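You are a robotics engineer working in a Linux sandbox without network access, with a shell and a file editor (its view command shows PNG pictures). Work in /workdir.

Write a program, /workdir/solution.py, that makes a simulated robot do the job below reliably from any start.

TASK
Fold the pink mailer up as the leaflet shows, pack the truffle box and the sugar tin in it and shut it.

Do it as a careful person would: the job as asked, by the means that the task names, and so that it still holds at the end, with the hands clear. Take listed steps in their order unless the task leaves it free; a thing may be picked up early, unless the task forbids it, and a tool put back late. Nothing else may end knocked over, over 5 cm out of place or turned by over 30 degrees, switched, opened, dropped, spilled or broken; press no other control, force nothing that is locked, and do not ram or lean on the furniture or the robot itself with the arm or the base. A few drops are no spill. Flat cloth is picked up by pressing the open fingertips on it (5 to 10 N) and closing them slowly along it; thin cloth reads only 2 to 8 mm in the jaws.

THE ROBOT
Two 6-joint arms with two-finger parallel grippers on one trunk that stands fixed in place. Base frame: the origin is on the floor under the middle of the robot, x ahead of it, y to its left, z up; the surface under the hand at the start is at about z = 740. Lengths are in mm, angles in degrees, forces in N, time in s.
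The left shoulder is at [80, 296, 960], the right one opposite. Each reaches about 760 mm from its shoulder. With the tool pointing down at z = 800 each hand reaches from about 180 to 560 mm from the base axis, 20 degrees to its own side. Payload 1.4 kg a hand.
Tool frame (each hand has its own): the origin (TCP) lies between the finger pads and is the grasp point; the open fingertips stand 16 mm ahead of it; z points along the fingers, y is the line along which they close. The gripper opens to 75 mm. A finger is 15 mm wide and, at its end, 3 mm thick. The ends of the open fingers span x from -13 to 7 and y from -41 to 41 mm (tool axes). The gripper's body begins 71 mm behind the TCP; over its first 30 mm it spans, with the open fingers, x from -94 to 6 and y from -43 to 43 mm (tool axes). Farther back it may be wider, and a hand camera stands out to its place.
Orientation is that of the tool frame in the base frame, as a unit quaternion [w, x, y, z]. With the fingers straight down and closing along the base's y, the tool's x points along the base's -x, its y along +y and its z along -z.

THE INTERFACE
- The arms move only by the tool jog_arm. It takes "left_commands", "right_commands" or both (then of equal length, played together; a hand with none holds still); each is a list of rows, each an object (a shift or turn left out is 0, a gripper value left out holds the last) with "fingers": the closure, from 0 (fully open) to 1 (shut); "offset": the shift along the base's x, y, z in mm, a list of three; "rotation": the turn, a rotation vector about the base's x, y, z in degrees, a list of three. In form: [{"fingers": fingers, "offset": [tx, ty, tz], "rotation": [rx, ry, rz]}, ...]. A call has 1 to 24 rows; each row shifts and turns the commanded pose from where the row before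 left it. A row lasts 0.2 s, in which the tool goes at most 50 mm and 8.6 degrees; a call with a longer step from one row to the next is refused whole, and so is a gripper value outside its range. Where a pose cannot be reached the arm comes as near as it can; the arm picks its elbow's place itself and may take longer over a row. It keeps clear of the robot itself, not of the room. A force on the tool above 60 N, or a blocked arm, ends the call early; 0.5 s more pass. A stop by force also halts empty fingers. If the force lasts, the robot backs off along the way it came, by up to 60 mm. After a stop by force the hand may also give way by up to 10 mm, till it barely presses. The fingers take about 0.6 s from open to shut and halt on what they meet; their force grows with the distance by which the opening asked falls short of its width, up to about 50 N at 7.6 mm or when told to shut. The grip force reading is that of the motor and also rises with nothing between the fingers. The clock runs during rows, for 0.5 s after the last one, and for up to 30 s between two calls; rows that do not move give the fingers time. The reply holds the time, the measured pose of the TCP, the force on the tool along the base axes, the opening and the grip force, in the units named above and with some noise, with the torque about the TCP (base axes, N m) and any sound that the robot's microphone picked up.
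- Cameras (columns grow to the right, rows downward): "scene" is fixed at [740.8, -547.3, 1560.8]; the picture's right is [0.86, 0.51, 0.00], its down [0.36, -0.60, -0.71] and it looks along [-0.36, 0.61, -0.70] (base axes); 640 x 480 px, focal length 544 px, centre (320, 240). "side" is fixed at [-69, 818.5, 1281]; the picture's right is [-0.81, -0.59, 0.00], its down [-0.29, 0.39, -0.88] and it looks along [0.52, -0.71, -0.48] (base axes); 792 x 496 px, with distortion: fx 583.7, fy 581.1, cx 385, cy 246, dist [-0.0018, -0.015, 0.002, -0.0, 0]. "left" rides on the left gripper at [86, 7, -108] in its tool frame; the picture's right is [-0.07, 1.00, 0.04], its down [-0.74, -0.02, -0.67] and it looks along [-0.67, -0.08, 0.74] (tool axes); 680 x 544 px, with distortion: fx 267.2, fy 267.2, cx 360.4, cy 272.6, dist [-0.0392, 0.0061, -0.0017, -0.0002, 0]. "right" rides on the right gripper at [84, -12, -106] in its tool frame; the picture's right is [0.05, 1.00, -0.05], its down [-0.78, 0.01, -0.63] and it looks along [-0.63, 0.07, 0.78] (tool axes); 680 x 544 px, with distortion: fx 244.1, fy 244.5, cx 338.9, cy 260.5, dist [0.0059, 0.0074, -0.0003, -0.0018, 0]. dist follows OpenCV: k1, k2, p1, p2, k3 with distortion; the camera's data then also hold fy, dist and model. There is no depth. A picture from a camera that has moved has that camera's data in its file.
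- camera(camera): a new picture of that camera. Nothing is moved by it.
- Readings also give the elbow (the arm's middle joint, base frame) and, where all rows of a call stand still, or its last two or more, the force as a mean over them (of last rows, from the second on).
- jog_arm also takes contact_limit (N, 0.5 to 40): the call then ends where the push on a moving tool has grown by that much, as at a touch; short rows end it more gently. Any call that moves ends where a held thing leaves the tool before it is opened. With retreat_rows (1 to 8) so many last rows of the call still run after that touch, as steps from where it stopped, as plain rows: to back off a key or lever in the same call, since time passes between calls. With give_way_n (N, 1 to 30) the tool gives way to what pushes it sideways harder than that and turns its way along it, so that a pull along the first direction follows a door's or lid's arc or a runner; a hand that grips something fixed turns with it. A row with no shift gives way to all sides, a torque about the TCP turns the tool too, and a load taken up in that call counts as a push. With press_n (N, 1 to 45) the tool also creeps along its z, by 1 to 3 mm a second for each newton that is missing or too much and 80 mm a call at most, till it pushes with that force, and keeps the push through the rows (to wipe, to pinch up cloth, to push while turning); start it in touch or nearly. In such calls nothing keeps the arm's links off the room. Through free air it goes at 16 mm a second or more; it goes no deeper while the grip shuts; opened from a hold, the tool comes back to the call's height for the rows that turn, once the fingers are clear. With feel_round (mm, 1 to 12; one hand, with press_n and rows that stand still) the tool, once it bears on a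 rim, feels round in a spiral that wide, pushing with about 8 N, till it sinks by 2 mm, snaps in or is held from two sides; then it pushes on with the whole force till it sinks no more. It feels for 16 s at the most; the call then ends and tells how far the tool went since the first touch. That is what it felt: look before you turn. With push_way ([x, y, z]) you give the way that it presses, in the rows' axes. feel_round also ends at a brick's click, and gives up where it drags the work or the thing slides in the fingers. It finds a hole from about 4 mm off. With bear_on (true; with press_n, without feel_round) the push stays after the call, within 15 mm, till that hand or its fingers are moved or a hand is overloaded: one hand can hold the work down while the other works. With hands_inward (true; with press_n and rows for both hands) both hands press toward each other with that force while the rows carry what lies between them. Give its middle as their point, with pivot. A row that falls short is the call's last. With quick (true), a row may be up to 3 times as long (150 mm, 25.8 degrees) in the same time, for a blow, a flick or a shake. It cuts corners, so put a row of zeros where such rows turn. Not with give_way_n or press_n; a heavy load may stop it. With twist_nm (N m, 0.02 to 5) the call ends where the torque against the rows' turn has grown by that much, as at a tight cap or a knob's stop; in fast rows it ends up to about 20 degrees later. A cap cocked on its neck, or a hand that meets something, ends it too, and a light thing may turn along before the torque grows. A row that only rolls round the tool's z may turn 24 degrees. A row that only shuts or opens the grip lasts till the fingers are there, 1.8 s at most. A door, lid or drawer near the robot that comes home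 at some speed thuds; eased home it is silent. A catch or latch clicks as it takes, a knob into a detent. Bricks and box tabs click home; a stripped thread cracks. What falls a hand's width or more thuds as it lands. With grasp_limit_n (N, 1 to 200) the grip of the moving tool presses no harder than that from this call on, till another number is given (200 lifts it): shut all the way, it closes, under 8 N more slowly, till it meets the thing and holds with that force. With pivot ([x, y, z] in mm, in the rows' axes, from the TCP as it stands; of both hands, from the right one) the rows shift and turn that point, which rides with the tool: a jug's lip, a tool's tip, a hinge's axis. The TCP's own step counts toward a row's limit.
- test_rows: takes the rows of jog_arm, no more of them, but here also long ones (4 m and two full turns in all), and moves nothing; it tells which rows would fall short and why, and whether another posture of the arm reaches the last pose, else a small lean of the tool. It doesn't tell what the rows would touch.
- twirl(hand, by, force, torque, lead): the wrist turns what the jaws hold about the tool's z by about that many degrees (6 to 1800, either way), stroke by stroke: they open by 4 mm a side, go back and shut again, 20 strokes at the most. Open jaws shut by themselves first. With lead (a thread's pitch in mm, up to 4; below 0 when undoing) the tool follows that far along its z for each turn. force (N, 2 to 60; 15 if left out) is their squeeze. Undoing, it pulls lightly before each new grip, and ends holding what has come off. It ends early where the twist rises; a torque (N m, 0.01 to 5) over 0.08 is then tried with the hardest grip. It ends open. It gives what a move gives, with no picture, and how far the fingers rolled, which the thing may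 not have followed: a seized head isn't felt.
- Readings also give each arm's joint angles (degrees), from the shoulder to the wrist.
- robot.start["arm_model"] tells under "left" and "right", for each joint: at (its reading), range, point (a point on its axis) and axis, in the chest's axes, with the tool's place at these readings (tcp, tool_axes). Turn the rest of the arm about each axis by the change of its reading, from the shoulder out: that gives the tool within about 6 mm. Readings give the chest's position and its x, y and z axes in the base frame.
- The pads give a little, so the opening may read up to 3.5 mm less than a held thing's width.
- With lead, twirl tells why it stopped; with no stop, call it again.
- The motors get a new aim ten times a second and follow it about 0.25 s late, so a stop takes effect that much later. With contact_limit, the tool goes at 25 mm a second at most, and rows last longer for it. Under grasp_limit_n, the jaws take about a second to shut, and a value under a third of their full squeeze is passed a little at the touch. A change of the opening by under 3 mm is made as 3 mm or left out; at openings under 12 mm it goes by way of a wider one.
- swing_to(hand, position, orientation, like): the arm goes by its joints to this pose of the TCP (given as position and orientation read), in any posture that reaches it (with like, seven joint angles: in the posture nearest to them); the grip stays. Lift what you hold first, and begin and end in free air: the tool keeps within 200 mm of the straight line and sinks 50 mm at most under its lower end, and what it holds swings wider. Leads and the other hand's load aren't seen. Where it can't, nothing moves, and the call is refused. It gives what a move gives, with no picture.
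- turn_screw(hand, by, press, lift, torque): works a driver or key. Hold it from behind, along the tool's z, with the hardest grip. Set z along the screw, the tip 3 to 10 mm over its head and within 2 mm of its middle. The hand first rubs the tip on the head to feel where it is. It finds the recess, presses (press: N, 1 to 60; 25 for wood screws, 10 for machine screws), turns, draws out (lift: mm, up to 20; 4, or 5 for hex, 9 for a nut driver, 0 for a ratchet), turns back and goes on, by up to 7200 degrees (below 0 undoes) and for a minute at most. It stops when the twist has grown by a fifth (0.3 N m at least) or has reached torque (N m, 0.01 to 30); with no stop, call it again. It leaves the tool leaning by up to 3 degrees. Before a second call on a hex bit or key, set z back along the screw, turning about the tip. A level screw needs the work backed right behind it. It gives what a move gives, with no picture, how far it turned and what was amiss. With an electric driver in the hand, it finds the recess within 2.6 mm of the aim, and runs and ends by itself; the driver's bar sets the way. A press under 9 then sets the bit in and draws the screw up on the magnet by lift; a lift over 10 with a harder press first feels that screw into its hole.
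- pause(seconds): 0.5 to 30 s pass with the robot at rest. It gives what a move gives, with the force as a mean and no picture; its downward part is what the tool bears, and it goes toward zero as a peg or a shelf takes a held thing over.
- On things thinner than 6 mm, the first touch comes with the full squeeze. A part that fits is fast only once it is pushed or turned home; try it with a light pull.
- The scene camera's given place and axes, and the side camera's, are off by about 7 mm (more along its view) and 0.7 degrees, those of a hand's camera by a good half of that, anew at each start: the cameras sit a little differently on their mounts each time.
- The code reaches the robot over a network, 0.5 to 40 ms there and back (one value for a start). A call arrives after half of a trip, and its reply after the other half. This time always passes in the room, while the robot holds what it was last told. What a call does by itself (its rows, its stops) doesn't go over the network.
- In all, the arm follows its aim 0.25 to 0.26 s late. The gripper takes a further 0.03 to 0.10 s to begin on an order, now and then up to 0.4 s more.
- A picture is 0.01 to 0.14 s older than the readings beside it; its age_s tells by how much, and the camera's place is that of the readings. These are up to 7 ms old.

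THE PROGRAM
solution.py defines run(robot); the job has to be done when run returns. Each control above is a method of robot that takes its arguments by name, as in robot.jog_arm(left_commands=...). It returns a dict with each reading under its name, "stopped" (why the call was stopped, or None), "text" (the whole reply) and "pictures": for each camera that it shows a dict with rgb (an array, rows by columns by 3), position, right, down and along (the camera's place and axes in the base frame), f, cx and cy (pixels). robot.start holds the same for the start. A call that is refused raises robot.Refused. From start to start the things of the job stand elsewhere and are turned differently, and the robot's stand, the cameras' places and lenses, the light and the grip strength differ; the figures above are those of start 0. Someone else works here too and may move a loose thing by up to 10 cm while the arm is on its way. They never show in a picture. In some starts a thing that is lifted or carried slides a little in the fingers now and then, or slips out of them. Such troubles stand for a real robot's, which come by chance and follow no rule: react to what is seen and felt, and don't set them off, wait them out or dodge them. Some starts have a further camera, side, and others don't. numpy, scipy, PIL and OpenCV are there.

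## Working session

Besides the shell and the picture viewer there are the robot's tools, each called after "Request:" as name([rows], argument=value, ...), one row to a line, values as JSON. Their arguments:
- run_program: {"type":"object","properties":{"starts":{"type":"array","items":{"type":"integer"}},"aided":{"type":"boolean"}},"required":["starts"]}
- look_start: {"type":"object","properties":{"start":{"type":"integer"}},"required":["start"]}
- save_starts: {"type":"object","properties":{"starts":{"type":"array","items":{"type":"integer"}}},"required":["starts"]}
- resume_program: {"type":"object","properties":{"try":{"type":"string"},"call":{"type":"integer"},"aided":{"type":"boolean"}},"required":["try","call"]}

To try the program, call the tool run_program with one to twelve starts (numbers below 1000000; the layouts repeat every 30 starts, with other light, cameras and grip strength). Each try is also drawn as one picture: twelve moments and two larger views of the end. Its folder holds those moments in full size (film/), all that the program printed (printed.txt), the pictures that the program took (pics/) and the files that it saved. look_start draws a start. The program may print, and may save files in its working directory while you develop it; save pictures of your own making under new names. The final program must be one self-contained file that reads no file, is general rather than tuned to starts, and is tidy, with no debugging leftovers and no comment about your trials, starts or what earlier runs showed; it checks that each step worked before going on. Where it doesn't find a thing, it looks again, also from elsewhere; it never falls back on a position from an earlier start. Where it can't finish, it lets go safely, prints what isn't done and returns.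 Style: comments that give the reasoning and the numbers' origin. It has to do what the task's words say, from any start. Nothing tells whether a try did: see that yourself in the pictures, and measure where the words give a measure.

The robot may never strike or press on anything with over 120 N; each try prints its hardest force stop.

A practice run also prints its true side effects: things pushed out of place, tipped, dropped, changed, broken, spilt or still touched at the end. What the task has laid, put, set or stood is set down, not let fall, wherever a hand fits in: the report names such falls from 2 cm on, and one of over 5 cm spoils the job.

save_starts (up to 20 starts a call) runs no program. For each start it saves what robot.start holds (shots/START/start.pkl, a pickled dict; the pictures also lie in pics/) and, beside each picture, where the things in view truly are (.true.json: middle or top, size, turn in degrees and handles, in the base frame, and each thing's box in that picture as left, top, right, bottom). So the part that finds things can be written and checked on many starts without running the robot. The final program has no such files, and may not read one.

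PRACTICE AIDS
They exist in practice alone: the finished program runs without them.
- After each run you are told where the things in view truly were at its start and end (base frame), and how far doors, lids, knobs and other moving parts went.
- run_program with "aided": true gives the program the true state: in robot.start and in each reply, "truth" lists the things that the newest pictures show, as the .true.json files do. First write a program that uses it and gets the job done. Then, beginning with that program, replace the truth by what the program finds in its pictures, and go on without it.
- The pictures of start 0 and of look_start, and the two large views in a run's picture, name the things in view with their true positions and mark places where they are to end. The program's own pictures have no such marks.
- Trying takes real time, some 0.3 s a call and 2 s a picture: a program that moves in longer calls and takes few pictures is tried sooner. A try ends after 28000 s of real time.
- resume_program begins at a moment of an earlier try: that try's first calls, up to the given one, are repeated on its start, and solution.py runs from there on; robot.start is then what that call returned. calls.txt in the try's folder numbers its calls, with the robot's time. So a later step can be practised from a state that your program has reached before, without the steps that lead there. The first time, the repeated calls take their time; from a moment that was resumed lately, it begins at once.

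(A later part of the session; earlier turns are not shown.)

```bash
cd /workdir; wc runs/103_start13/log.txt; grep -v '^   \(travel\|room\)' runs/103_start13/log.txt | grep -v ' err ' | cut -c1-170
```

```text
  281  3144 16852 runs/103_start13/log.txt
route [(array([466., 0.]), -90)]
 room -2 pick_up
sugar tin [657.9 -111.4 751.1] [650.7 -110.6 751.2] [54. 54. 19.6]
width 53.3
load [-0.3 -0. 6.5] [-1.6 0.1 10.3] 0.01702433946881589
 travel r -2 ends 13 0 at 35/36 0 r own [31 79 17 75 3 5]
#77 look lr 0.81 [414.4 202.3] -67.6
#85 look lr 0.96 [481.4 -0.3] -91.9
drag [-234.3 -1.5] [231.6 -6.7] 16 [18.6 -12.9 -3.3]
#89 look lr 0.90 [479.8 -0.3] -92.2
#96 look lr 0.95 [466. 4.2] -90.2
drag [-145.3 86.3] [146.7 84.4] 2 [-0. 4.2 -0.2]
== lift the left back ear 0
#100 look lr 0.93 [467.9 4.7] -90.0
#111 look lr 0.96 [466.3 3.1] -89.9 lbe=22(+0)
 #112 TRUE [456, -1, 737] -90 lbe=21
== fold the left back ear 0
#116 look lr 0.93 [470. 2.8] -89.9
 #120 TRUE [456, -1, 737] -90 lbe=152
#125 look lr 0.94 [467.3 2.8] -89.8 lbe=89(-0)
 #126 TRUE [456, -1, 737] -90 lbe=89
== lift the right back ear 0
#131 look rl 0.90 [468.4 6.4] -89.9
#142 look rl 0.96 [467.6 3.8] -89.9 rbe=27(+0)
 #143 TRUE [457, -1, 737] -90 lbe=89 rbe=26
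== fold the right back ear 0
#147 look rl 0.89 [469. 5.3] -89.9
 #152 TRUE [457, -1, 737] -90 lbe=89 rbe=158
#157 look rl 0.93 [467.4 3.2] -89.8 rbe=92(-0)
 #158 TRUE [457, -1, 737] -90 lbe=89 rbe=93
== lift the front wall 0
#162 look lr 0.88 [468.3 3.4] -90.1
 #170 TRUE [441, -1, 778] -90 43 fw=43 bw=-3 lbe=90
#176 look lr 0.92 [465.2 4.2] -90.6 fw=20(-1)
 #177 TRUE [454, 1, 737] -91 fw=21 lbe=89
route [(array([426., 0.]), -90)]
#181 look lr 0.96 [464.8 4.7] -90.8
#187 look lr 0.96 [426.5 0.5] -90.0
drag [-233.6 0.5] [232.4 -1.2] 4 [0.5 0.5 0. ]
== fold the front wall 0
#191 look rl 0.82 [429.3 -1.7] -89.2
 #195 TRUE [416, -4, 737] -90 fw=39 lbe=89 rbe=92
#200 look rl 0.91 [427.4 -2.3] -89.6 fw=39(+0)
 #201 TRUE [416, -4, 737] -90 fw=39 lbe=89 rbe=92
== fold the front wall 1
#206 look rl 0.95 [429. -1.5] -90.0
 #213 TRUE [416, -5, 737] -90 fw=160 lfe=-76 lbe=86 rfe=-76 rbe=92
#218 look rl 0.85 [428.5 -1.9] -89.4 fw=90(-4)
 #219 TRUE [416, -5, 737] -90 fw=95 lfe=-42 lbe=86 rfe=-42 rbe=92
== fold the left front ear 0
#224 look lr 0.72 [427.3 1.1] -89.8
 #230 TRUE [417, -5, 737] -90 fw=80 lfe=-31 lbe=86 rfe=-42 rbe=92
#235 look lr 0.89 [427.5 -0.2] -89.6 fw=80(+0) lfe=-32(-0)
 #236 TRUE [417, -5, 737] -90 fw=80 lfe=-32 lbe=86 rfe=-42 rbe=92
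== fold the left front ear 1
#240 look lr 0.89 [431. -1.6] -89.3
 #246 TRUE [416, -4, 737] -90 fw=79 lfe=151 lbe=86 rfe=-42 rbe=92
#251 look lr 0.88 [427.6 -0.6] -88.7 fw=80(+0) lfe=90(+1)
 #252 TRUE [416, -4, 737] -90 fw=79 lfe=89 lbe=86 rfe=-42 rbe=92
== fold the right front ear 0
#258 look rl 0.87 [428.1 2.8] -89.0
 #264 TRUE [418, -3, 737] -89 fw=76 lfe=89 lbe=86 rfe=-33 rbe=92
#269 look rl 0.92 [428.9 0.4] -88.2 fw=76(+0) rfe=-33(+0)
 #270 TRUE [418, -3, 737] -89 fw=76 lfe=89 lbe=86 rfe=-33 rbe=92
== fold the right front ear 1
#274 look rl 0.88 [430.3 1.9] -88.4
 #280 TRUE [417, -3, 737] -89 fw=76 lfe=89 lbe=86 rfe=149 rbe=92
#285 look rl 0.82 [428.3 0.1] -88.4 fw=77(+0) rfe=88(-0)
 #286 TRUE [417, -4, 737] -89 fw=76 lfe=89 lbe=86 rfe=88 rbe=92
== lift the left inner wall 0
#290 look lr 0.79 [428.7 0.7] -88.4
#301 look lr 0.84 [427.7 0.2] -88.3 liw=35(+1)
 #302 TRUE [417, -3, 737] -89 fw=76 lfe=89 lbe=86 lwt=4 liw=30 rfe=88 rbe=92
== lift the right inner wall 0
#308 look rl 0.61 [425.9 3.9] -88.0
#319 look rl 0.69 [426.9 -0.2] -88.3 riw=1(+2)
 #320 TRUE [417, -4, 737] -89 fw=77 lfe=89 lbe=86 rfe=88 rbe=92 rwt=-1
== lift the right inner wall 1
#324 look rl 0.83 [429.4 0.9] -88.5
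#335 look rl 0.87 [428.4 -0.2] -88.4 riw=36(+0)
 #336 TRUE [417, -4, 737] -89 fw=77 lfe=89 lbe=86 lwt=4 liw=30 rfe=88 rbe=92 rwt=2 riw=35
== raise the left outer wall 0
#341 look lr 0.78 [429.3 0.5] -88.6
#354 look lr 0.86 [429.7 1. ] -89.2 low=47(-0) liw=36(+1)
 #355 TRUE [419, -3, 737] -90 fw=77 lfe=89 lbe=86 low=47 lwt=5 liw=31 rfe=88 rbe=92 rwt=2 riw=35
== raise the right outer wall 0
TROUBLE the mailer is not as it was expected do_job act raise_side set_up look look
#360 look rl 0.00 [429.7 1. ] -89.2
 #361 TRUE [419, -3, 737] -90 fw=77 lfe=89 lbe=86 low=47 lwt=5 liw=31 rfe=88 rwt=2 riw=35
#374 look lr 0.95 [429.1 0.9] -89.2 row=-1(-1) riw=37(+1)
== raise the right outer wall 1
#378 look rl 0.50 [430.4 1.3] -89.5
#391 look rl 0.86 [430.8 0.8] -88.9 row=43(-1) riw=39(+1)
 #392 TRUE [420, -3, 737] -89 fw=77 lfe=89 lbe=86 low=47 lwt=5 liw=31 rfe=88 row=43 rwt=3 riw=35
== close the right side 0
 travel l -9 ends 10 28 at 11/32 21 arms link-1 link-1
#397 look lr 0.73 [430.2 3.4] -89.8
 #407 TRUE [420, -3, 737] -89 fw=77 bw=50 lfe=88 lbe=89 low=47 lwt=5 liw=31 rfe=88 rbe=92
 #409 TRUE [420, -3, 738] -89 1 fw=77 bw=92 lfe=88 lbe=88 low=47 lwt=5 liw=31 rfe=88 rbe=92 row=43
 #412 TRUE [420, -3, 737] -89 fw=77 bw=89 lfe=88 lbe=88 low=47 lwt=5 liw=31 rfe=88 rbe=92 row=43
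#416 look r 0.91 [430.4 0.9] -88.4 bw=88(-0)
back wall 88.4749660703653
 #417 TRUE [420, -3, 737] -89 fw=77 bw=89 lfe=88 lbe=88 low=47 lwt=5 liw=31 rfe=88 row=43 rwt=3 riw=35
 room 3 set_up
 ('0', '-6 l lbe f(2,-4)') [-91.2 21.5] [0.3 7.4 -6.7]
#422 look r 0.88 [426.3 3.5] -89.0
 #425 TRUE [419, -3, 737] -90 lfe=88 lbe=88 low=47 lwt=5 liw=31 rfe=90 rbe=90 row=90 rwt=45 riw=128
 #428 TRUE [420, -3, 737] -89 bw=89 lfe=88 lbe=88 low=47 lwt=5 liw=31 rfe=90 rbe=90 row=90 rwt=56 riw=123
 #430 heard: click, click
 #431 TRUE [420, -2, 737] -89 bw=89 lfe=88 lbe=87 low=47 lwt=5 liw=31 rfe=90 rbe=90 row=90 rwt=94 riw=86
#437 look rl 0.73 [430.4 2. ] -87.9 l=-2(-2)
 #438 TRUE [421, -2, 737] -89 fw=88 lfe=88 lbe=88 low=46 lwt=5 liw=31 rfe=90 rbe=90 row=90 rwt=93 riw=86
== close the left side 0
 room 3 set_up
 ('0', '-3 r riw f(-1,14); -3 r rwt f(-4,-48); -3 r row f(-12,0)') [94.8 -34. ] [-0. 6.4 -7.7]
#442 look lr 0.72 [429.7 2.5] -88.2
 #446 TRUE [421, -5, 737] -89 fw=88 bw=89 lfe=90 lbe=90 low=90 lwt=45 liw=128 rfe=90 row=90 rwt=93 riw=87
 #449 TRUE [423, -4, 737] -90 fw=88 bw=89 lfe=90 lbe=90 low=90 lwt=56 liw=123 rfe=90 row=90 rwt=93 riw=87
 #451 heard: click, click
 #452 TRUE [423, -4, 737] -90 fw=89 bw=89 lfe=90 lbe=90 low=90 lwt=94 liw=86 rfe=90 row=90 rwt=93 riw=87
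#459 look lr 0.79 [434.9 -0.8] -89.7 l=-2(-2)
 #460 TRUE [425, -5, 737] -90 fw=89 lfe=90 lbe=90 low=90 lwt=93 liw=86 rfe=90 row=90 rwt=91 riw=88
== pack the truffle box 0
truffle box [499.5 507.2 752.5] [506.6 505.1 752.9] [109.2 47.8 22.9]
width 46.8
 room 1 set_up
 ('0', '1 r rwt f(5,14); 2 r row f(5,14)') [91. -30.] [-7.9 0. -6.2]
 travel l -2 ends 24 24 at 44/45 24 arms f(-82,-58) f(-82,-58)
#471 look lr 0.70 [437.8 -2.8] -89.7
load [0.1 3.1 10. ] [-2.5 -3.2 2.6] 0.047522554577979645
 #475 TRUE [425, -5, 737] -90 fw=89 bw=89 lfe=90 lbe=90 low=90 lwt=93 liw=86 rfe=90 row=90 rwt=91 riw=88
 #477 TRUE [425, -7, 737] -90 fw=89 bw=88 lfe=90 lbe=90 low=90 lwt=93 liw=86 rfe=90 rbe=90 row=90 rwt=91 riw=88
#482 look lr 0.45 [445.2 -4.5] -90.0
 #483 TRUE [433, -6, 737] -91 fw=89 bw=89 lfe=90 lwt=93 liw=86 rfe=90 rbe=90 row=90 rwt=91 riw=88
route [(array([426., 0.]), -90)]
#486 look r 0.73 [445.6 -2.1] -89.9
#491 look r 0.92 [420.5 -3.4] -91.6 fw=89(+0)
== pack the sugar tin 0
 travel r -4 ends 43 26 at 25/46 26 r own [-7 11 98 75 -1 -11]; 28 l own [7 13 97 74 0 8]
sugar tin [571.2 -300. 743. ] [562.7 -306. 750.7] [51. 51. 18.5]
sugar tin [562.7 -306. 750.7] [562.6 -306.3 750.7] [50.9 50.9 18.4]
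width 52.9
 room 1 set_up
 ('0', '1 l lwt f(5,14); 3 l low f(5,14); 6 l liw f(5,14)') [-91. -22.] [7.3 -0. -6.8]
 travel r -4 ends 13 16 at 51/52 16 r tf h(-82,-68)
#504 look rl 0.85 [420. -2.4] -91.5
load [-0.7 -0.6 9.1] [-0.7 0. 9.1] 0.05
 #508 TRUE [409, -6, 737] -92 fw=89 bw=89 lfe=90 lbe=90 low=90 lwt=93 liw=86 rfe=90 row=90 rwt=91 riw=88
 #510 TRUE [409, -6, 737] -92 fw=89 bw=89 lfe=90 lbe=90 low=90 lwt=93 liw=86 rfe=90 row=90 rwt=91 riw=88
#516 look rl 0.83 [419.9 -1. ] -91.2
 #517 TRUE [409, -7, 737] -92 fw=89 lfe=90 lbe=90 low=90 lwt=93 liw=86 rfe=90 row=90 rwt=91 riw=88
== fold the right lid wing 0
 room 1 set_up
 ('0', '1 l lwt f(5,14); 3 l low f(5,14); 6 l lfe f(5,14)') [-91. -30.] [7.3 -0. -6.8]
#522 look rl 0.81 [421.7 -5.6] -91.7
 #527 TRUE [409, -7, 737] -92 fw=89 lfe=90 lbe=90 low=90 lwt=93 liw=86 rbe=90 row=90 rwt=91 riw=88
 #530 TRUE [410, -6, 737] -92 l=2 lfe=90 lbe=90 low=90 lwt=93 liw=86 rbe=90 row=90 rwt=91 riw=88 rlw=86
 #534 TRUE [411, -6, 737] -91 fw=89 bw=88 l=-7 lfe=90 lbe=90 low=90 lwt=93 liw=86 rwt=91 rlw=152
#539 look rl 0.82 [421.5 -2.5] -90.4 l=-2(-1) rlw=87(-2)
 #540 TRUE [411, -6, 737] -91 fw=89 l=-1 lfe=90 lbe=90 low=90 lwt=93 liw=86 rfe=90 rwt=91 riw=88 rlw=90
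== fold the left lid wing 0
 room 1 set_up
 ('0', '1 r rwt f(5,14); 2 r row f(5,14); 4 r rlw f(-62,-48)') [91. -22.] [-7.9 0. -6.2]
#545 look lr 0.66 [424.2 -3.2] -90.5
 #550 TRUE [411, -6, 737] -91 fw=89 l=-1 lfe=90 lbe=90 low=90 lwt=93 liw=86 rfe=90 row=90 rwt=91 riw=88
 #553 TRUE [453, -28, 739] -64 1 fw=89 bw=89 l=-2 lfe=90 lbe=90 low=90 lwt=93 liw=86 llw=59 rfe=90 row=90 riw=88
 #557 TRUE [476, -97, 737] -61 fw=89 bw=90 lfe=90 lbe=90 low=90 lwt=93 liw=86 llw=34 rfe=90 riw=88
TROUBLE the mailer is not as it was expected act crease_wing curl finish_stroke look look
#562 look lr 0.00 [424.2 -3.2] -90.5 l=0(-1) llw=93(+66)
 #563 TRUE [476, -97, 737] -61 fw=90 lfe=90 lbe=90 low=90 lwt=93 liw=86 llw=27 rfe=90 row=90 rwt=91 riw=88
 travel r -1 ends 26 28 at 0/12 26 r own [-5 12 96 75 0 -12]
#576 look lr 0.90 [487.1 -92.8] -60.2 l=0(-1) llw=25(-2)
route [(array([426., 0.]), -90)]
#579 look r 0.76 [490.1 -90.4] -60.3
#585 look r 0.94 [423.6 -2.3] -90.9 fw=89(+0)
== fold the left lid wing 1
 room 1 set_up
 ('0', '1 r rwt f(5,14); 2 r row f(5,14); 6 r rlw f(-62,-48)') [91. -30.] [-7.9 0. -6.2]
#589 look lr 0.71 [423.5 -3.1] -90.6
 #594 TRUE [412, -6, 737] -92 fw=89 l=2 lfe=90 lbe=90 low=90 lwt=93 liw=86 llw=26 rfe=90 rbe=90 row=90 rwt=91 riw=88
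 #597 TRUE [411, -7, 737] -90 bw=90 lfe=90 lbe=90 low=90 lwt=93 liw=86 llw=86 row=90 rwt=91 riw=88
 #601 TRUE [426, -49, 740] -102 2 fw=89 lfe=90 lbe=90 low=90 lwt=93 liw=86 llw=85 row=90 rwt=90 riw=89
#606 look lr 0.61 [438.1 -8.1] -98.8 l=-2(-1) llw=28(-20)
 #607 TRUE [428, -12, 737] -100 fw=90 l=-1 lfe=90 low=90 lwt=93 liw=87 llw=48 rfe=90 row=90 rwt=90 riw=90 rlw=86
route [(array([426., 0.]), -90)]
#610 look r 0.76 [440.8 -8.2] -99.5
#615 look r 0.87 [422.4 -1.8] -91.0 fw=90(+0)
== fold the left lid wing 2
 room 1 set_up
 ('0', '1 r rwt f(5,14); 2 r row f(5,14); 5 r rlw f(-62,-48)') [91. -30.] [-7.9 0. -6.2]
#619 look lr 0.67 [422.9 -1.9] -91.1
 #624 TRUE [412, -7, 737] -94 fw=89 l=-1 lfe=90 lbe=90 low=90 lwt=93 liw=87 llw=31 rfe=90 rbe=90 row=90 rwt=90 riw=90
 #627 TRUE [414, -6, 737] -94 fw=89 l=-2 lfe=90 lbe=90 low=90 lwt=93 liw=87 llw=88 row=90 rwt=90 riw=90
 #631 TRUE [428, -52, 739] -107 2 fw=89 l=-1 lfe=90 lbe=90 low=90 lwt=93 liw=87 llw=82 row=90 rwt=90 riw=90
TROUBLE the mailer is not as it was expected act crease_wing curl finish_stroke look look
#636 look lr 0.00 [422.9 -1.9] -91.1 l=0(+1) llw=93(+44)
 #637 TRUE [432, -14, 737] -104 fw=90 l=-1 lfe=90 low=90 lwt=93 liw=87 llw=49 rfe=90 row=90 rwt=89 riw=90 rlw=86
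 travel l -0 ends 28 37 at 0/18 26 r own [-7 11 98 75 -1 -11]; 28 l own [4 14 96 74 -1 8]
#650 look lr 0.93 [442.2 -10.9] -103.5 l=-2(-1) llw=47(-2)
route [(array([426., 0.]), -90)]
 travel l -0 ends 28 28 at 17/18 28 l own [7 13 97 74 0 8]
#653 look r 0.71 [444.6 -10.5] -103.7
#658 look r 0.90 [422.7 -1.4] -91.4 fw=90(+0)
== fold the left lid wing 3
 room 1 set_up
 ('0', '1 r rwt f(5,14); 2 r row f(5,14); 4 r rlw f(-62,-48)') [91. -22.] [-7.9 0. -6.2]
#662 look lr 0.69 [422.6 -1.9] -91.7
 #667 TRUE [412, -5, 737] -92 fw=90 lfe=90 lbe=90 low=90 lwt=93 liw=87 llw=47 rbe=90 row=90 rwt=89 riw=90 rlw=86
 #670 TRUE [412, -5, 737] -93 fw=90 bw=90 lfe=90 low=90 lwt=93 liw=87 llw=88 row=90 rwt=89 riw=90
 #674 TRUE [424, -48, 738] -103 fw=90 bw=90 l=-1 low=90 lwt=93 liw=87 llw=89 row=90 rwt=88 riw=91 rlw=86
TROUBLE the mailer is not as it was expected act crease_wing curl finish_stroke look look
#679 look lr 0.00 [422.6 -1.9] -91.7 l=0(+1) llw=93(+42)
 #680 TRUE [435, -12, 737] -103 fw=90 bw=89 l=-1 lfe=90 low=90 lwt=92 liw=87 llw=51 rfe=90 row=90 rwt=88 riw=91 rlw=84
 travel l -1 ends 28 36 at 0/25 26 r own [-7 11 98 75 -1 -11]; 28 l own [4 13 97 74 -1 8]
#693 look lr 0.93 [445.2 -8.2] -101.8 l=-3(-2) llw=49(-2)
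route [(array([426., 0.]), -90)]
 travel l -1 ends 28 28 at 24/25 28 l own [7 13 97 74 0 8]
#696 look r 0.67 [448.8 -7.6] -102.7
#701 look r 0.83 [424.4 -3.2] -91.4 fw=90(+0)
== fold the left lid wing 4
 room 1 set_up
 ('0', '1 r rwt f(5,14); 2 r row f(5,14); 4 r rlw f(-62,-48)') [91. -30.] [-7.9 0. -6.2]
#705 look lr 0.69 [424.1 -3.9] -91.6
 #710 TRUE [413, -7, 737] -92 fw=90 lfe=90 lbe=90 low=90 lwt=92 liw=87 llw=49 rbe=90 row=90 rwt=88 riw=92
 #713 TRUE [413, -7, 737] -92 bw=90 lfe=90 lbe=90 low=90 lwt=92 liw=87 llw=88 row=90 rwt=88 riw=92
 #717 TRUE [427, -52, 738] -104 1 fw=90 bw=90 lfe=90 lbe=90 low=90 lwt=92 liw=87 llw=88 row=90 rwt=88 riw=92
#722 look lr 0.68 [441.4 -10.3] -101.1 l=-2(-1) llw=53(+2)
 #723 TRUE [430, -14, 737] -102 fw=90 bw=90 l=-1 lfe=90 low=90 lwt=92 liw=87 llw=51 rfe=90 row=90 rwt=87 riw=92 rlw=82
TROUBLE 5 attempts to fold the left lid wing have failed <module> run main go run do_job
```

```bash
cd /workdir; cat src/b_mailer.py src/e_motion.py
```

```text
# ------------------------------------------------------------------------------------------------
# The mailer.  Its frame lies in the middle of the base panel, half way through the card: x to the
# right, y toward the lid.  The outline is measured from pictures of the flat blank.
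# ------------------------------------------------------------------------------------------------

HALF_CARD = 1.5
WALL_Y, LID_Y, TUCK_Y, TUCK_END = 59.0, 126.2, 240.8, 301.0
EAR_X, EAR_END, WING_X, WING_END = 90.0, 146.0, 82.0, 141.0
WALL_HEIGHT, ROLLED_WALL = 68.5, 9.4
OUTER_X, TOP_X, INNER_X, INNER_END = 93.3, 160.2, 167.1, 233.0


class Panel:
    """A convex piece of the blank, in the flat blank's coordinates.  Its first side is its crease;
    `sides` marks each side as a cut edge (c), a fold (f) or of no use to the cameras (-)."""

    def __init__(self, name, parent, corners, sides, mirror=(1, 1)):
        self.name, self.parent, self.sides = name, parent, sides
        self.corners = np.c_[vec(*corners) * mirror, np.zeros(len(corners))]
        along = np.roll(self.corners, -1, 0) - self.corners
        outward = np.cross(along, EZ) / norm(along, axis=1)[:, None]
        self.outward = outward * np.sign(outward[0] @ (self.corners[0] - self.corners.mean(0)))
        self.limits = (self.outward * self.corners).sum(1)
        self.axis, self.away = np.cross(EZ, self.outward[0]), -self.outward[0]
        self.length, self.crease_length = np.ptp(self.corners @ self.away), norm(along[0])

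    def spot(self, radius, across):
        """The point of the outer face that lies `radius` from the crease, at `across` along it."""
        return self.away * (self.corners[0] @ self.away + radius) + np.abs(self.axis) * across - HALF_CARD * EZ

    def beyond(self, points):
        """How far points of the flat blank lie outside this panel's outline."""
        return (points @ self.outward.T - self.limits).max(-1)


def cut_panels():
    def strip(half_width, near, far):
        return [(-half_width, near), (half_width, near), (half_width, far), (-half_width, far)]

    def side_strip(near, far, near_half, far_half):
        return [(near, -near_half), (near, near_half), (far, far_half), (far, -far_half)]

    ear = [(EAR_X, 124), (EAR_X, 61.5), (143, 61.5), (EAR_END, 66), (EAR_END, 108), (121, 122)]
    wing = [(WING_X, 234), (WING_X, 127), (100, 133), (115, 144), (130, 160.5), (WING_END, 177.5), (WING_END, 213)]
    tuck = [(-78, TUCK_Y), (78, TUCK_Y), (78, 281), (72, 295), (56, TUCK_END),
            (-56, TUCK_END), (-72, 295), (-78, 281)]
    panels = [Panel("base", None, strip(OUTER_X, -WALL_Y, WALL_Y), "ffff"),
              Panel("front wall", "base", strip(EAR_X, -WALL_Y, -125.5), "ffcf"),
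              Panel("back wall", "base", strip(EAR_X, WALL_Y, LID_Y), "ffff"),
              Panel("lid", "back wall", strip(WING_X, LID_Y, TUCK_Y), "ffff"),
              Panel("tuck flap", "lid", tuck, "fc--c--c")]
    for side, sign in SIDES.items():
        panels += [
            Panel(f"{side} front ear", "front wall", ear, "fc-ccc", (sign, -1)),
            Panel(f"{side} back ear", "back wall", ear, "fc-ccc", (sign, 1)),
            Panel(f"{side} outer wall", "base", side_strip(OUTER_X, TOP_X, 60.4, 60.4), "fcfc", (sign, 1)),
            Panel(f"{side} wall top", f"{side} outer wall", side_strip(TOP_X, INNER_X, 58, 56), "f-f-", (sign, 1)),
            Panel(f"{side} inner wall", f"{side} wall top", side_strip(INNER_X, INNER_END, 56, 53), "fccc", (sign, 1)),
            Panel(f"{side} lid wing", "lid", wing, "fcccccc", (sign, 1))]
    return panels


PANELS = cut_panels()
PANEL = {panel.name: panel for panel in PANELS}
INDEX = {panel.name: i for i, panel in enumerate(PANELS)}
# Each panel's own plane, and those through its sides (repeated up to eight).
PLANES = np.array([[(0, 0, 1, 0), *np.resize(np.c_[panel.outward, -panel.limits], (8, 4))] for panel in PANELS])


def hangs_on(name, crease):
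    return name is not None and (name == crease or hangs_on(PANEL[name].parent, crease))


class Mailer:
    """Where the mailer is and how far each crease is folded."""

    def __init__(self, pose, angles=None):
        self.pose = pose
        self.angles = {panel.name: 0.0 for panel in PANELS[1:]} | (angles or {})
        self.frames = [pose]
        for panel in PANELS[1:]:
            fold = motion(np.r_[0, 0, 0, panel.axis * self.angles[panel.name]], panel.corners[0])
            self.frames.append(self.frames[INDEX[panel.parent]] @ fold)
        self.planes = PLANES @ np.linalg.inv(self.frames)
        self.axes, self.middle = pose[:3, :3], pose[:3, 3]

    def folded(self, angles):
        return Mailer(self.pose, self.angles | angles)

    def bend(self, name):
        """A crease's angle.  The two creases of a wall's narrow top count as one."""
        return self.angles[name] + (self.angles[PANEL[name].parent] if "inner" in name else 0)

    def bent(self, name, angle):
        top = np.interp(angle, (0, 35, 100, 180), (0, 3, 30, 90))
        return self.folded({PANEL[name].parent: top, name: angle - top} if "inner" in name else {name: angle})

    def moved(self, pose):
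        return Mailer(pose, self.angles)

    def frame(self, name):
        """Takes a point of the flat blank to where it is now on that panel."""
        return self.frames[INDEX[name]]

    def point(self, x, y, z, on="base"):
        return place(self.frame(on), (x, y, z))

    def way(self, x, y, z, on="base"):
        return self.frame(on)[:3, :3] @ vec(x, y, z)

    def angle_to(self, name, point):
        """The angle at which a flap would reach this point."""
        panel = PANEL[name]
        offset = place(inverse(self.frame(panel.parent)), point) - panel.corners[0]
        return heading((offset @ panel.away, offset[2]))

    def lying(self):
        """The panels that lie flat on the table."""
        return [panel.name for panel, frame in zip(PANELS, self.frames) if frame[2, 2] > cos(3)]

    def first_hit(self, eye, rays):
        """For rays from one point: the panel that each meets first (-1: none) and at what multiple of it."""
        nearest, which = np.full(len(rays), np.inf), np.full(len(rays), -1)
        for i, (panel, frame) in enumerate(zip(PANELS, self.frames)):
            start, way = (eye - frame[:3, 3]) @ frame[:3, :3], rays @ frame[:3, :3]
            reach = (math.copysign(HALF_CARD, start[2]) - start[2]) / (way[:, 2] + 1e-12)
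            hit = (reach > 0) & (reach < nearest) & (panel.beyond(start + way * reach[:, None]) < 0.3)
            nearest[hit], which[hit] = reach[hit], i
        return which, nearest

    def distance(self, points, skip=()):
        """Distance from each point to the card, leaving out the named panels."""
        keep = [i for i, panel in enumerate(PANELS) if panel.name not in skip]
        offsets = self.planes[keep] @ np.c_[points, np.ones(len(points))].T
        return np.hypot(offsets[:, 1:].max(1, initial=0), offsets[:, 0]).min(0, initial=1e4) - HALF_CARD


# ------------------------------------------------------------------------------------------------
# Moving.  The joints are springs, so a push is made by commanding each joint beyond its place by
# torque / stiffness, and it is felt from how far the joints stay behind their command.
# ------------------------------------------------------------------------------------------------

STIFFNESS = np.radians([80, 80, 80, 10, 10, 10])  # N m per degree, from pressing on the table
FRICTION_LAG = vec(0.16, 0.32, 0.26, 0.3, 0.24, 0.2)  # degrees by which a moving joint trails
OPEN = 75.0
TIP = vec(2, 0, 16)  # the middle of the fingers' ends
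PAD = vec(1, 0, 8)  # where shut jaws bear on card
PALM = vec(6, 0, -64)  # the edge of the gripper's body between the fingers


class Aim:
    """A waypoint: the tool point `at` lies at `point` and pushes with `force`; the jaws are `gap` apart."""

    def __init__(self, point, axes, gap, at=TIP, force=(0, 0, 0)):
        self.point, self.axes, self.gap = vec(*point), axes, gap
        self.at, self.force = vec(*at), vec(*force)
        self.pose = pose_of(axes, self.point - axes @ self.at)
        self.shapes = {}

    def but(self, shift=0, **changes):
        given = dict(point=self.point + shift, axes=self.axes, gap=self.gap, at=self.at, force=self.force)
        return Aim(**given | changes)

    def slack(self, shift=0):
        return self.but(shift, force=(0, 0, 0))

    def carried(self, change):
        turn = change[:3, :3]
        return self.but(point=place(change, self.point), axes=turn @ self.axes, force=turn @ self.force)

    def toward(self, other, share):
        def mix(first, second):
            return first + (second - first) * share

        return Aim(mix(place(self.pose, other.at), other.point),
                   rot(rotvec_of(other.axes @ self.axes.T) * share) @ self.axes,
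                   mix(self.gap, other.gap), other.at, mix(self.force, other.force))


def tool_axes(camera_heading, lean=(0, 0)):
    """Fingers down, the camera toward a heading, then the wrist leant by so many degrees along x and y."""
    return rot((-lean[1], lean[0], 0)) @ rot_z(camera_heading) @ np.diag([1.0, -1, -1])


def balls(*stations):
    """A row of touching balls through stations (x, y, z, radius)."""
    return np.vstack([steps(vec(*a), vec(*b), max(4, 0.4 * (a[3] + b[3]))) for a, b in zip(stations, stations[1:])])


# The robot's shape as balls, from the given sizes and from pictures.  A finger is a three-cornered
# plate: its edge on the camera's side runs along z, the other at 45 degrees.
FINGER_BALLS = np.vstack([balls((5.7, 1.3, 14.7, 1.3), (-4, 11, -48, 11)),
                          balls((-1.5, 1.3, 14.7, 1.3), (-30, 6, -22, 6), (-52, 9, -43, 10), (-82, 12, -58, 15))])
HAND_BALLS = np.vstack([*(balls((-82, y, -68, 13), (-6, y, -68, 13)) for y in (-30, 0, 30)),
                        balls((-44, 0, -166, 29), (-44, 0, -100, 29)), balls((-10, 0, -120, 9), (75, 0, -120, 9)),
                        [(90, 0, -116, 24)]])
LINK_BALLS = [balls((0, 0, 130, 33), (0, 0, 264, 38)), balls((0, 0, 0, 48), (60, 0, 60, 48), (110, 0, 60, 30), (245, 0, 60, 30)),
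              vec((0, 0, 0, 36), (74, 0, 50, 32), (74, 0, 70, 32))]
FINGERS = 2 * len(FINGER_BALLS)
GRIPPER = FINGERS + len(HAND_BALLS)
RADII = np.vstack([FINGER_BALLS, FINGER_BALLS, HAND_BALLS, *LINK_BALLS])[:, 3]


def arm_balls(side, q, gap):
    """The balls' centres: first the fingers, then the rest of the hand, then the links."""
    *links, _, tool = link_poses(side, q)
    finger = FINGER_BALLS + vec(0, gap / 2, 0, 0)
    parts = [(tool, np.vstack([finger, finger * vec(1, -1, 1, 1), HAND_BALLS])), *zip(links, LINK_BALLS)]
    return np.vstack([place(pose, part[:, :3]) for pose, part in parts])


class Arm:
    """One arm: what it was told, what it reads, and where it truly is."""

    def __init__(self, side, reply):
        self.side, self.sign = side, SIDES[side]
        self.calibration = Calibration(side)
        self.correction = np.eye(4)
        self.way_out, self.load, self.taken_at = [], None, None
        self.lag, self.trim = np.zeros(6), np.zeros(6)
        self.read(reply)
        self.told_gap = self.gap
        self.start_afresh()

    def read(self, reply):
        w, x, y, z = reply[f"{self.side}_orientation"]
        self.reading = pose_of(Rotation.from_quat([x, y, z, w]).as_matrix(), reply[f"{self.side}_position"])
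        self.joints = solve_joints(self.side, self.reading)[0]
        self.gap = reply[f"{self.side}_width"]

    def start_afresh(self):
        self.told, self.wanted, self.lag = self.reading, self.joints, np.zeros(6)
        self.aim_here()

    def aim_here(self):
        pose = self.correction @ tool_pose(self.side, self.wanted + self.calibration.joint_error(self.wanted))
        self.aim = Aim(place(pose, TIP), pose[:3, :3], self.told_gap)

    @property
    def pose(self):
        error = self.calibration.joint_error(self.joints, self.aim.force, self.aim.at)
        return self.correction @ tool_pose(self.side, self.joints + error)

    @property
    def point(self):
        return place(self.pose, self.aim.at)

    @property
    def push(self):
        """The force that the tool exerts, good to a newton or two."""
        behind = (solve_joints(self.side, self.told)[0] - self.lag - self.trim - self.joints) / FRICTION_LAG
        slopes = levers(self.side, self.joints, self.aim.at) / (STIFFNESS * FRICTION_LAG)[:, None]
        return np.linalg.lstsq(slopes, behind, rcond=None)[0]

    def joints_for(self, aim):
        """What the joints should read at an aim, what to add for its force, and the room to the limits."""
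        q = solve_joints(self.side, inverse(self.correction) @ aim.pose)
        wanted = q[0] - self.calibration.joint_error(q[0], aim.force, aim.at)
        spring = levers(self.side, wanted, aim.at) @ aim.force / STIFFNESS
        return wanted, spring, min(q[1], (wanted + spring - JOINT_LOW).min(), (JOINT_HIGH - wanted - spring).min())

    def shape_at(self, aim):
        """The arm's balls where they are and where they are commanded to be, and its room to its own limits.
        The robot keeps itself clear by the commanded posture, keeps its hands 160 mm ahead of its middle,
        and takes an arm for blocked whose joint stays some 20 degrees behind."""
        if self.side not in aim.shapes:
            wanted, spring, joint_room = self.joints_for(aim)
            q = solve_joints(self.side, inverse(self.correction) @ aim.pose)[0]
            told = arm_balls(self.side, wanted + spring, aim.gap)
            room = min(2 * joint_room, 4 * (17 - np.abs(spring).max()),
                       (told[:, 0] - RADII)[np.r_[:GRIPPER, -3:0]].min() - 160)
            aim.shapes[self.side] = (place(self.correction, arm_balls(self.side, q, aim.gap)), told,
                                     room if joint_room > 0 else joint_room - 50)
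        return aim.shapes[self.side]

    def row_to(self, aim):
        wanted, spring, _ = self.joints_for(aim)
        self.lag = np.clip(self.lag + 2 * (wanted - self.wanted), -FRICTION_LAG, FRICTION_LAG)
        change = change_between(self.told, tool_pose(self.side, wanted + spring + self.lag + self.trim))
        change /= max(1, norm(change[:3]) / 49, norm(change[3:]) / 8.5)
        self.told = pose_of(rot(change[3:]) @ self.told[:3, :3], self.told[:3, 3] + change[:3])
        self.aim, self.wanted = aim, wanted
        gap = 0 if self.load else aim.gap
        if abs(gap - self.told_gap) > 3.1 or gap == 0:  # The jaws make no steps under 3 mm.
            self.told_gap = gap
        return {"offset": change[:3].tolist(), "rotation": change[3:].tolist(),
                "fingers": float(np.clip(1 - self.told_gap / OPEN, 0, 1))}


class Rig:
    """Both arms and the cameras, with what is known of the things that they must keep clear of."""

    def __init__(self, robot):
        self.robot = robot
        self.left, self.right = self.arms = [Arm(side, robot.start) for side in SIDES]
        self.fixed_cameras = [name for name in ("scene", "side") if name in robot.start["pictures"]]
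        self.fixed_poses = {}
        self.mailer, self.surroundings = None, None
        self.goods, self.packed, self.dropped = {}, {}, {}  # on the table, in the mailer, and yet to be found again
        self.clicks, self.latched, self.attempt = 0, [], 0

    @property
    def table(self):
        return self.mailer.middle[2] - HALF_CARD

    def other(self, arm):
        return self.left if arm is self.right else self.right

    def take(self, reply):
        for arm in self.arms:
            arm.read(reply)
        self.clicks += reply["text"].count("click")

    def follow(self, paths, speed=30, rest=0, **options):
        """Runs arms through their lists of aims side by side, at `speed` millimetres a row."""
        rows = [{arm: arm.aim for arm in paths}]
        for i in range(max(len(path) for path in paths.values())):
            legs = {arm: (rows[-1][arm], path[min(i, len(path) - 1)]) for arm, path in paths.items()}
            # A newton of push is some 4 mm of command.
            count = math.ceil(max(max(norm(end.point - place(start.pose, end.at)) / speed, 0.5,
                                      norm(end.force - start.force) * 4 / max(speed, 10),
                                      norm(rotvec_of(end.axes @ start.axes.T)) / min(7.5, speed))
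                                  for start, end in legs.values()) - 1e-6)
            rows += [{arm: start.toward(end, (k + 1) / count) for arm, (start, end) in legs.items()} for k in range(count)]
        rows = rows[1:] + rows[-1:] * rest
        for first in range(0, len(rows), 24):
            reply = self.robot.jog_arm(**options, **{
                f"{arm.side}_commands": [arm.row_to(row[arm]) for row in rows[first:first + 24]] for arm in paths})
            self.take(reply)
            stopped = reply["stopped"] or ("out of reach" if "short" in reply["text"] else "")
            if stopped:
                debug(stopped, reply["left_contact_force"], reply["right_contact_force"])
                holding = {arm: [arm.aim] for arm in self.arms if arm.aim.force.any()}
                for arm in self.arms:
                    arm.start_afresh()
                if "left the tool" not in stopped or any(arm.load for arm in self.arms):
                    raise Trouble(f"a move ended early: {stopped}")
                # Card that gives way between the jaws also counts as a thing lost.
                done = first + int(re.search(r"row (\d+)", stopped)[1]) - 1
                return self.follow(holding | {arm: [row[arm] for row in rows[done:]] for arm in paths}, speed, **options)

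    def move(self, arm, *aims, **options):
        self.follow({arm: aims}, **options)

    def room(self, arm, aim, beside=None, mailer=None, touching=()):
        """An arm's least spare room (about millimetres) at an aim, with the other arm at the aim `beside`.
        The fingers may touch the table, card that lies on it and the panels and goods named."""
        mailer = mailer or self.mailer
        centres, told, own_room = arm.shape_at(aim)
        if own_room < -50:
            return own_room
        spare = [own_room, (centres[:, 2] - RADII)[FINGERS:].min() - self.table - 8,
                 (mailer.distance(centres[FINGERS:]) - RADII[FINGERS:]).min() - 3,
                 (mailer.distance(centres[:FINGERS], [*mailer.lying(), *touching]) - RADII[:FINGERS]).min() * 2]
        if self.surroundings:
            spare.append((self.surroundings.room(centres) - RADII).min() - 5)
        spare += [(cdist(centres, good.corners).min(1) - RADII).min() for name, good in self.goods.items() if name not in touching]
        if beside:
            others = self.other(arm).shape_at(beside)
            true, told = (cdist(*pair) - RADII - RADII[:, None] for pair in zip((centres, told), others))
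            spare += [true.min() - 3, told[GRIPPER:].min() - 22, told[:, GRIPPER:].min() - 22]
        return min(spare)

    def travel(self, arm, goal):
        """Takes one arm through free air, joint by joint, by way of a detour if the straight way is blocked."""
        other, start = self.other(arm), arm.aim.slack()
        arm.correction = arm.calibration.root

        def between(first, last):
            ends = [solve_joints(arm.side, inverse(arm.correction) @ aim.pose)[0] for aim in (first, last)]
            poses = [arm.correction @ tool_pose(arm.side, q) for q in steps(*ends, 2.5)[1:-1]]
            return [Aim(place(pose, TIP), pose[:3, :3], last.gap) for pose in poses] + [last]

        def spare(aim):
            least = min(self.room(arm, aim, other.aim), place(aim.pose, TIP)[2] - self.table)
            if not arm.load:
                return least
            load = place(aim.pose, arm.load.corners)
            return min(least, self.mailer.distance(load).min(), self.surroundings.room(load).min(), load[:, 2].min() - self.table)

        def room_along(path, at_first, at_last, worst=-np.inf):
            # Near its ends a path can have no more room than they have.
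            least = np.inf
            for k in sorted(range(len(path) - 1), key=lambda k: abs(k - len(path) / 2)):
                least = min(least, spare(path[k]) - min(30, at_first - 2 + 2 * k, at_last + 2 * (len(path) - k - 3)))
                if least < worst:
                    break
            return least

        def exits(aim):
            ways = [-aim.axes[:, 2], *itertools.product((-1, 0, 1), (-1, 0, 1), (0.4, 1.5))]
            ends = [end for end in (aim.but(90 * unit(way)) for way in ways) if arm.joints_for(end)[2] > 0]
            ends.sort(key=lambda end: -room_along([*between(aim, end), end], spare(aim), np.inf))
            return [[], *([end] for end in ends[:4]), *([end, end.but(80 * EZ)] for end in ends[:1])]

        def routes():
            yield start, goal
            ways = itertools.product(exits(start), ([], [self.parked(arm)]), exits(goal))
            yield from sorted(([start, *out, *middle, *back[::-1], goal] for out, middle, back in ways), key=len)

        at_start, at_goal, best = spare(start), spare(goal), (-np.inf, None)
        for route in routes():
            if all(arm.joints_for(aim)[2] > 0 for aim in route[1:]):
                path = [aim for leg in zip(route, route[1:]) for aim in between(*leg)]
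                best = max(best, (room_along(path, at_start, at_goal, best[0]), path), key=lambda entry: entry[0])
                if best[0] >= 0:
                    break
        if best[0] < 0: explain_travel(self, arm, best, at_start, at_goal)
        if best[1] is None or min(map(spare, best[1])) < min(0, at_start, at_goal) - 4:
            raise Trouble(f"no free way for the {arm.side} arm")
        # Every second point is a row, and the last rows slow down.
        *path, before, goal = start, *best[1]
        self.move(arm, *path[1::2], *(before.toward(goal, share) for share in (0, 0.7, 1)), speed=48)
        # What is left of the miss in free air is the error in the robot's own weight compensation.
        arm.trim = arm.trim + 0.3 * (arm.wanted - arm.joints)

    def bring(self, goals):
        """Takes the arms to their goals in turn.  The second first makes way if it has to."""
        (first, goal), *_ = goals.items()
        if self.room(first, goal, self.other(first).aim) < min(15, self.room(first, goal)):
            self.park(self.other(first))
        for arm, goal in goals.items():
            self.travel(arm, goal)

    def parked(self, arm):
        return Aim((330, -340 * arm.sign, self.table + 200), tool_axes(180), arm.aim.gap)

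    def park(self, *arms):
        for arm in arms:
            if norm(place(arm.aim.pose, TIP) - self.parked(arm).point) > 20:
                self.travel(arm, self.parked(arm))

    def fixed_view(self, name):
        """A fixed camera's picture, with its calibrated pose once that is known, and the arms masked."""
        view = View(self.robot.camera(camera=name)["pictures"][name])
        if name in self.fixed_poses:
            view.pose, view.anchor, view.doubt = self.fixed_poses[name], self.mailer.middle, vec(1, 1, 1, 0.3, 0.3, 0.2)
        for arm in self.arms:
            view.hide(arm.shape_at(arm.aim)[0], RADII)
        return view

    def all_views(self):
        return [*map(self.fixed_view, self.fixed_cameras), *map(self.view, self.arms)]

    def view(self, arm):
        """A hand's picture, with the calibrated pose of its camera and the other arm masked."""
        view = View(self.robot.camera(camera=arm.side)["pictures"][arm.side])
        arm.correction = arm.calibration.root
        view.side, view.joints, view.gap = arm.side, arm.joints, arm.gap
        view.mount = inverse(arm.reading) @ view.pose
        view.pose = arm.pose @ arm.calibration.mount(view.mount)
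        view.anchor, view.doubt = arm.pose[:3, 3], vec(1.5, 1.5, 1.5, 0.35, 0.35, 0.35)
        view.hide(self.other(arm).shape_at(self.other(arm).aim)[0][GRIPPER:], RADII[GRIPPER:])
        return view
```

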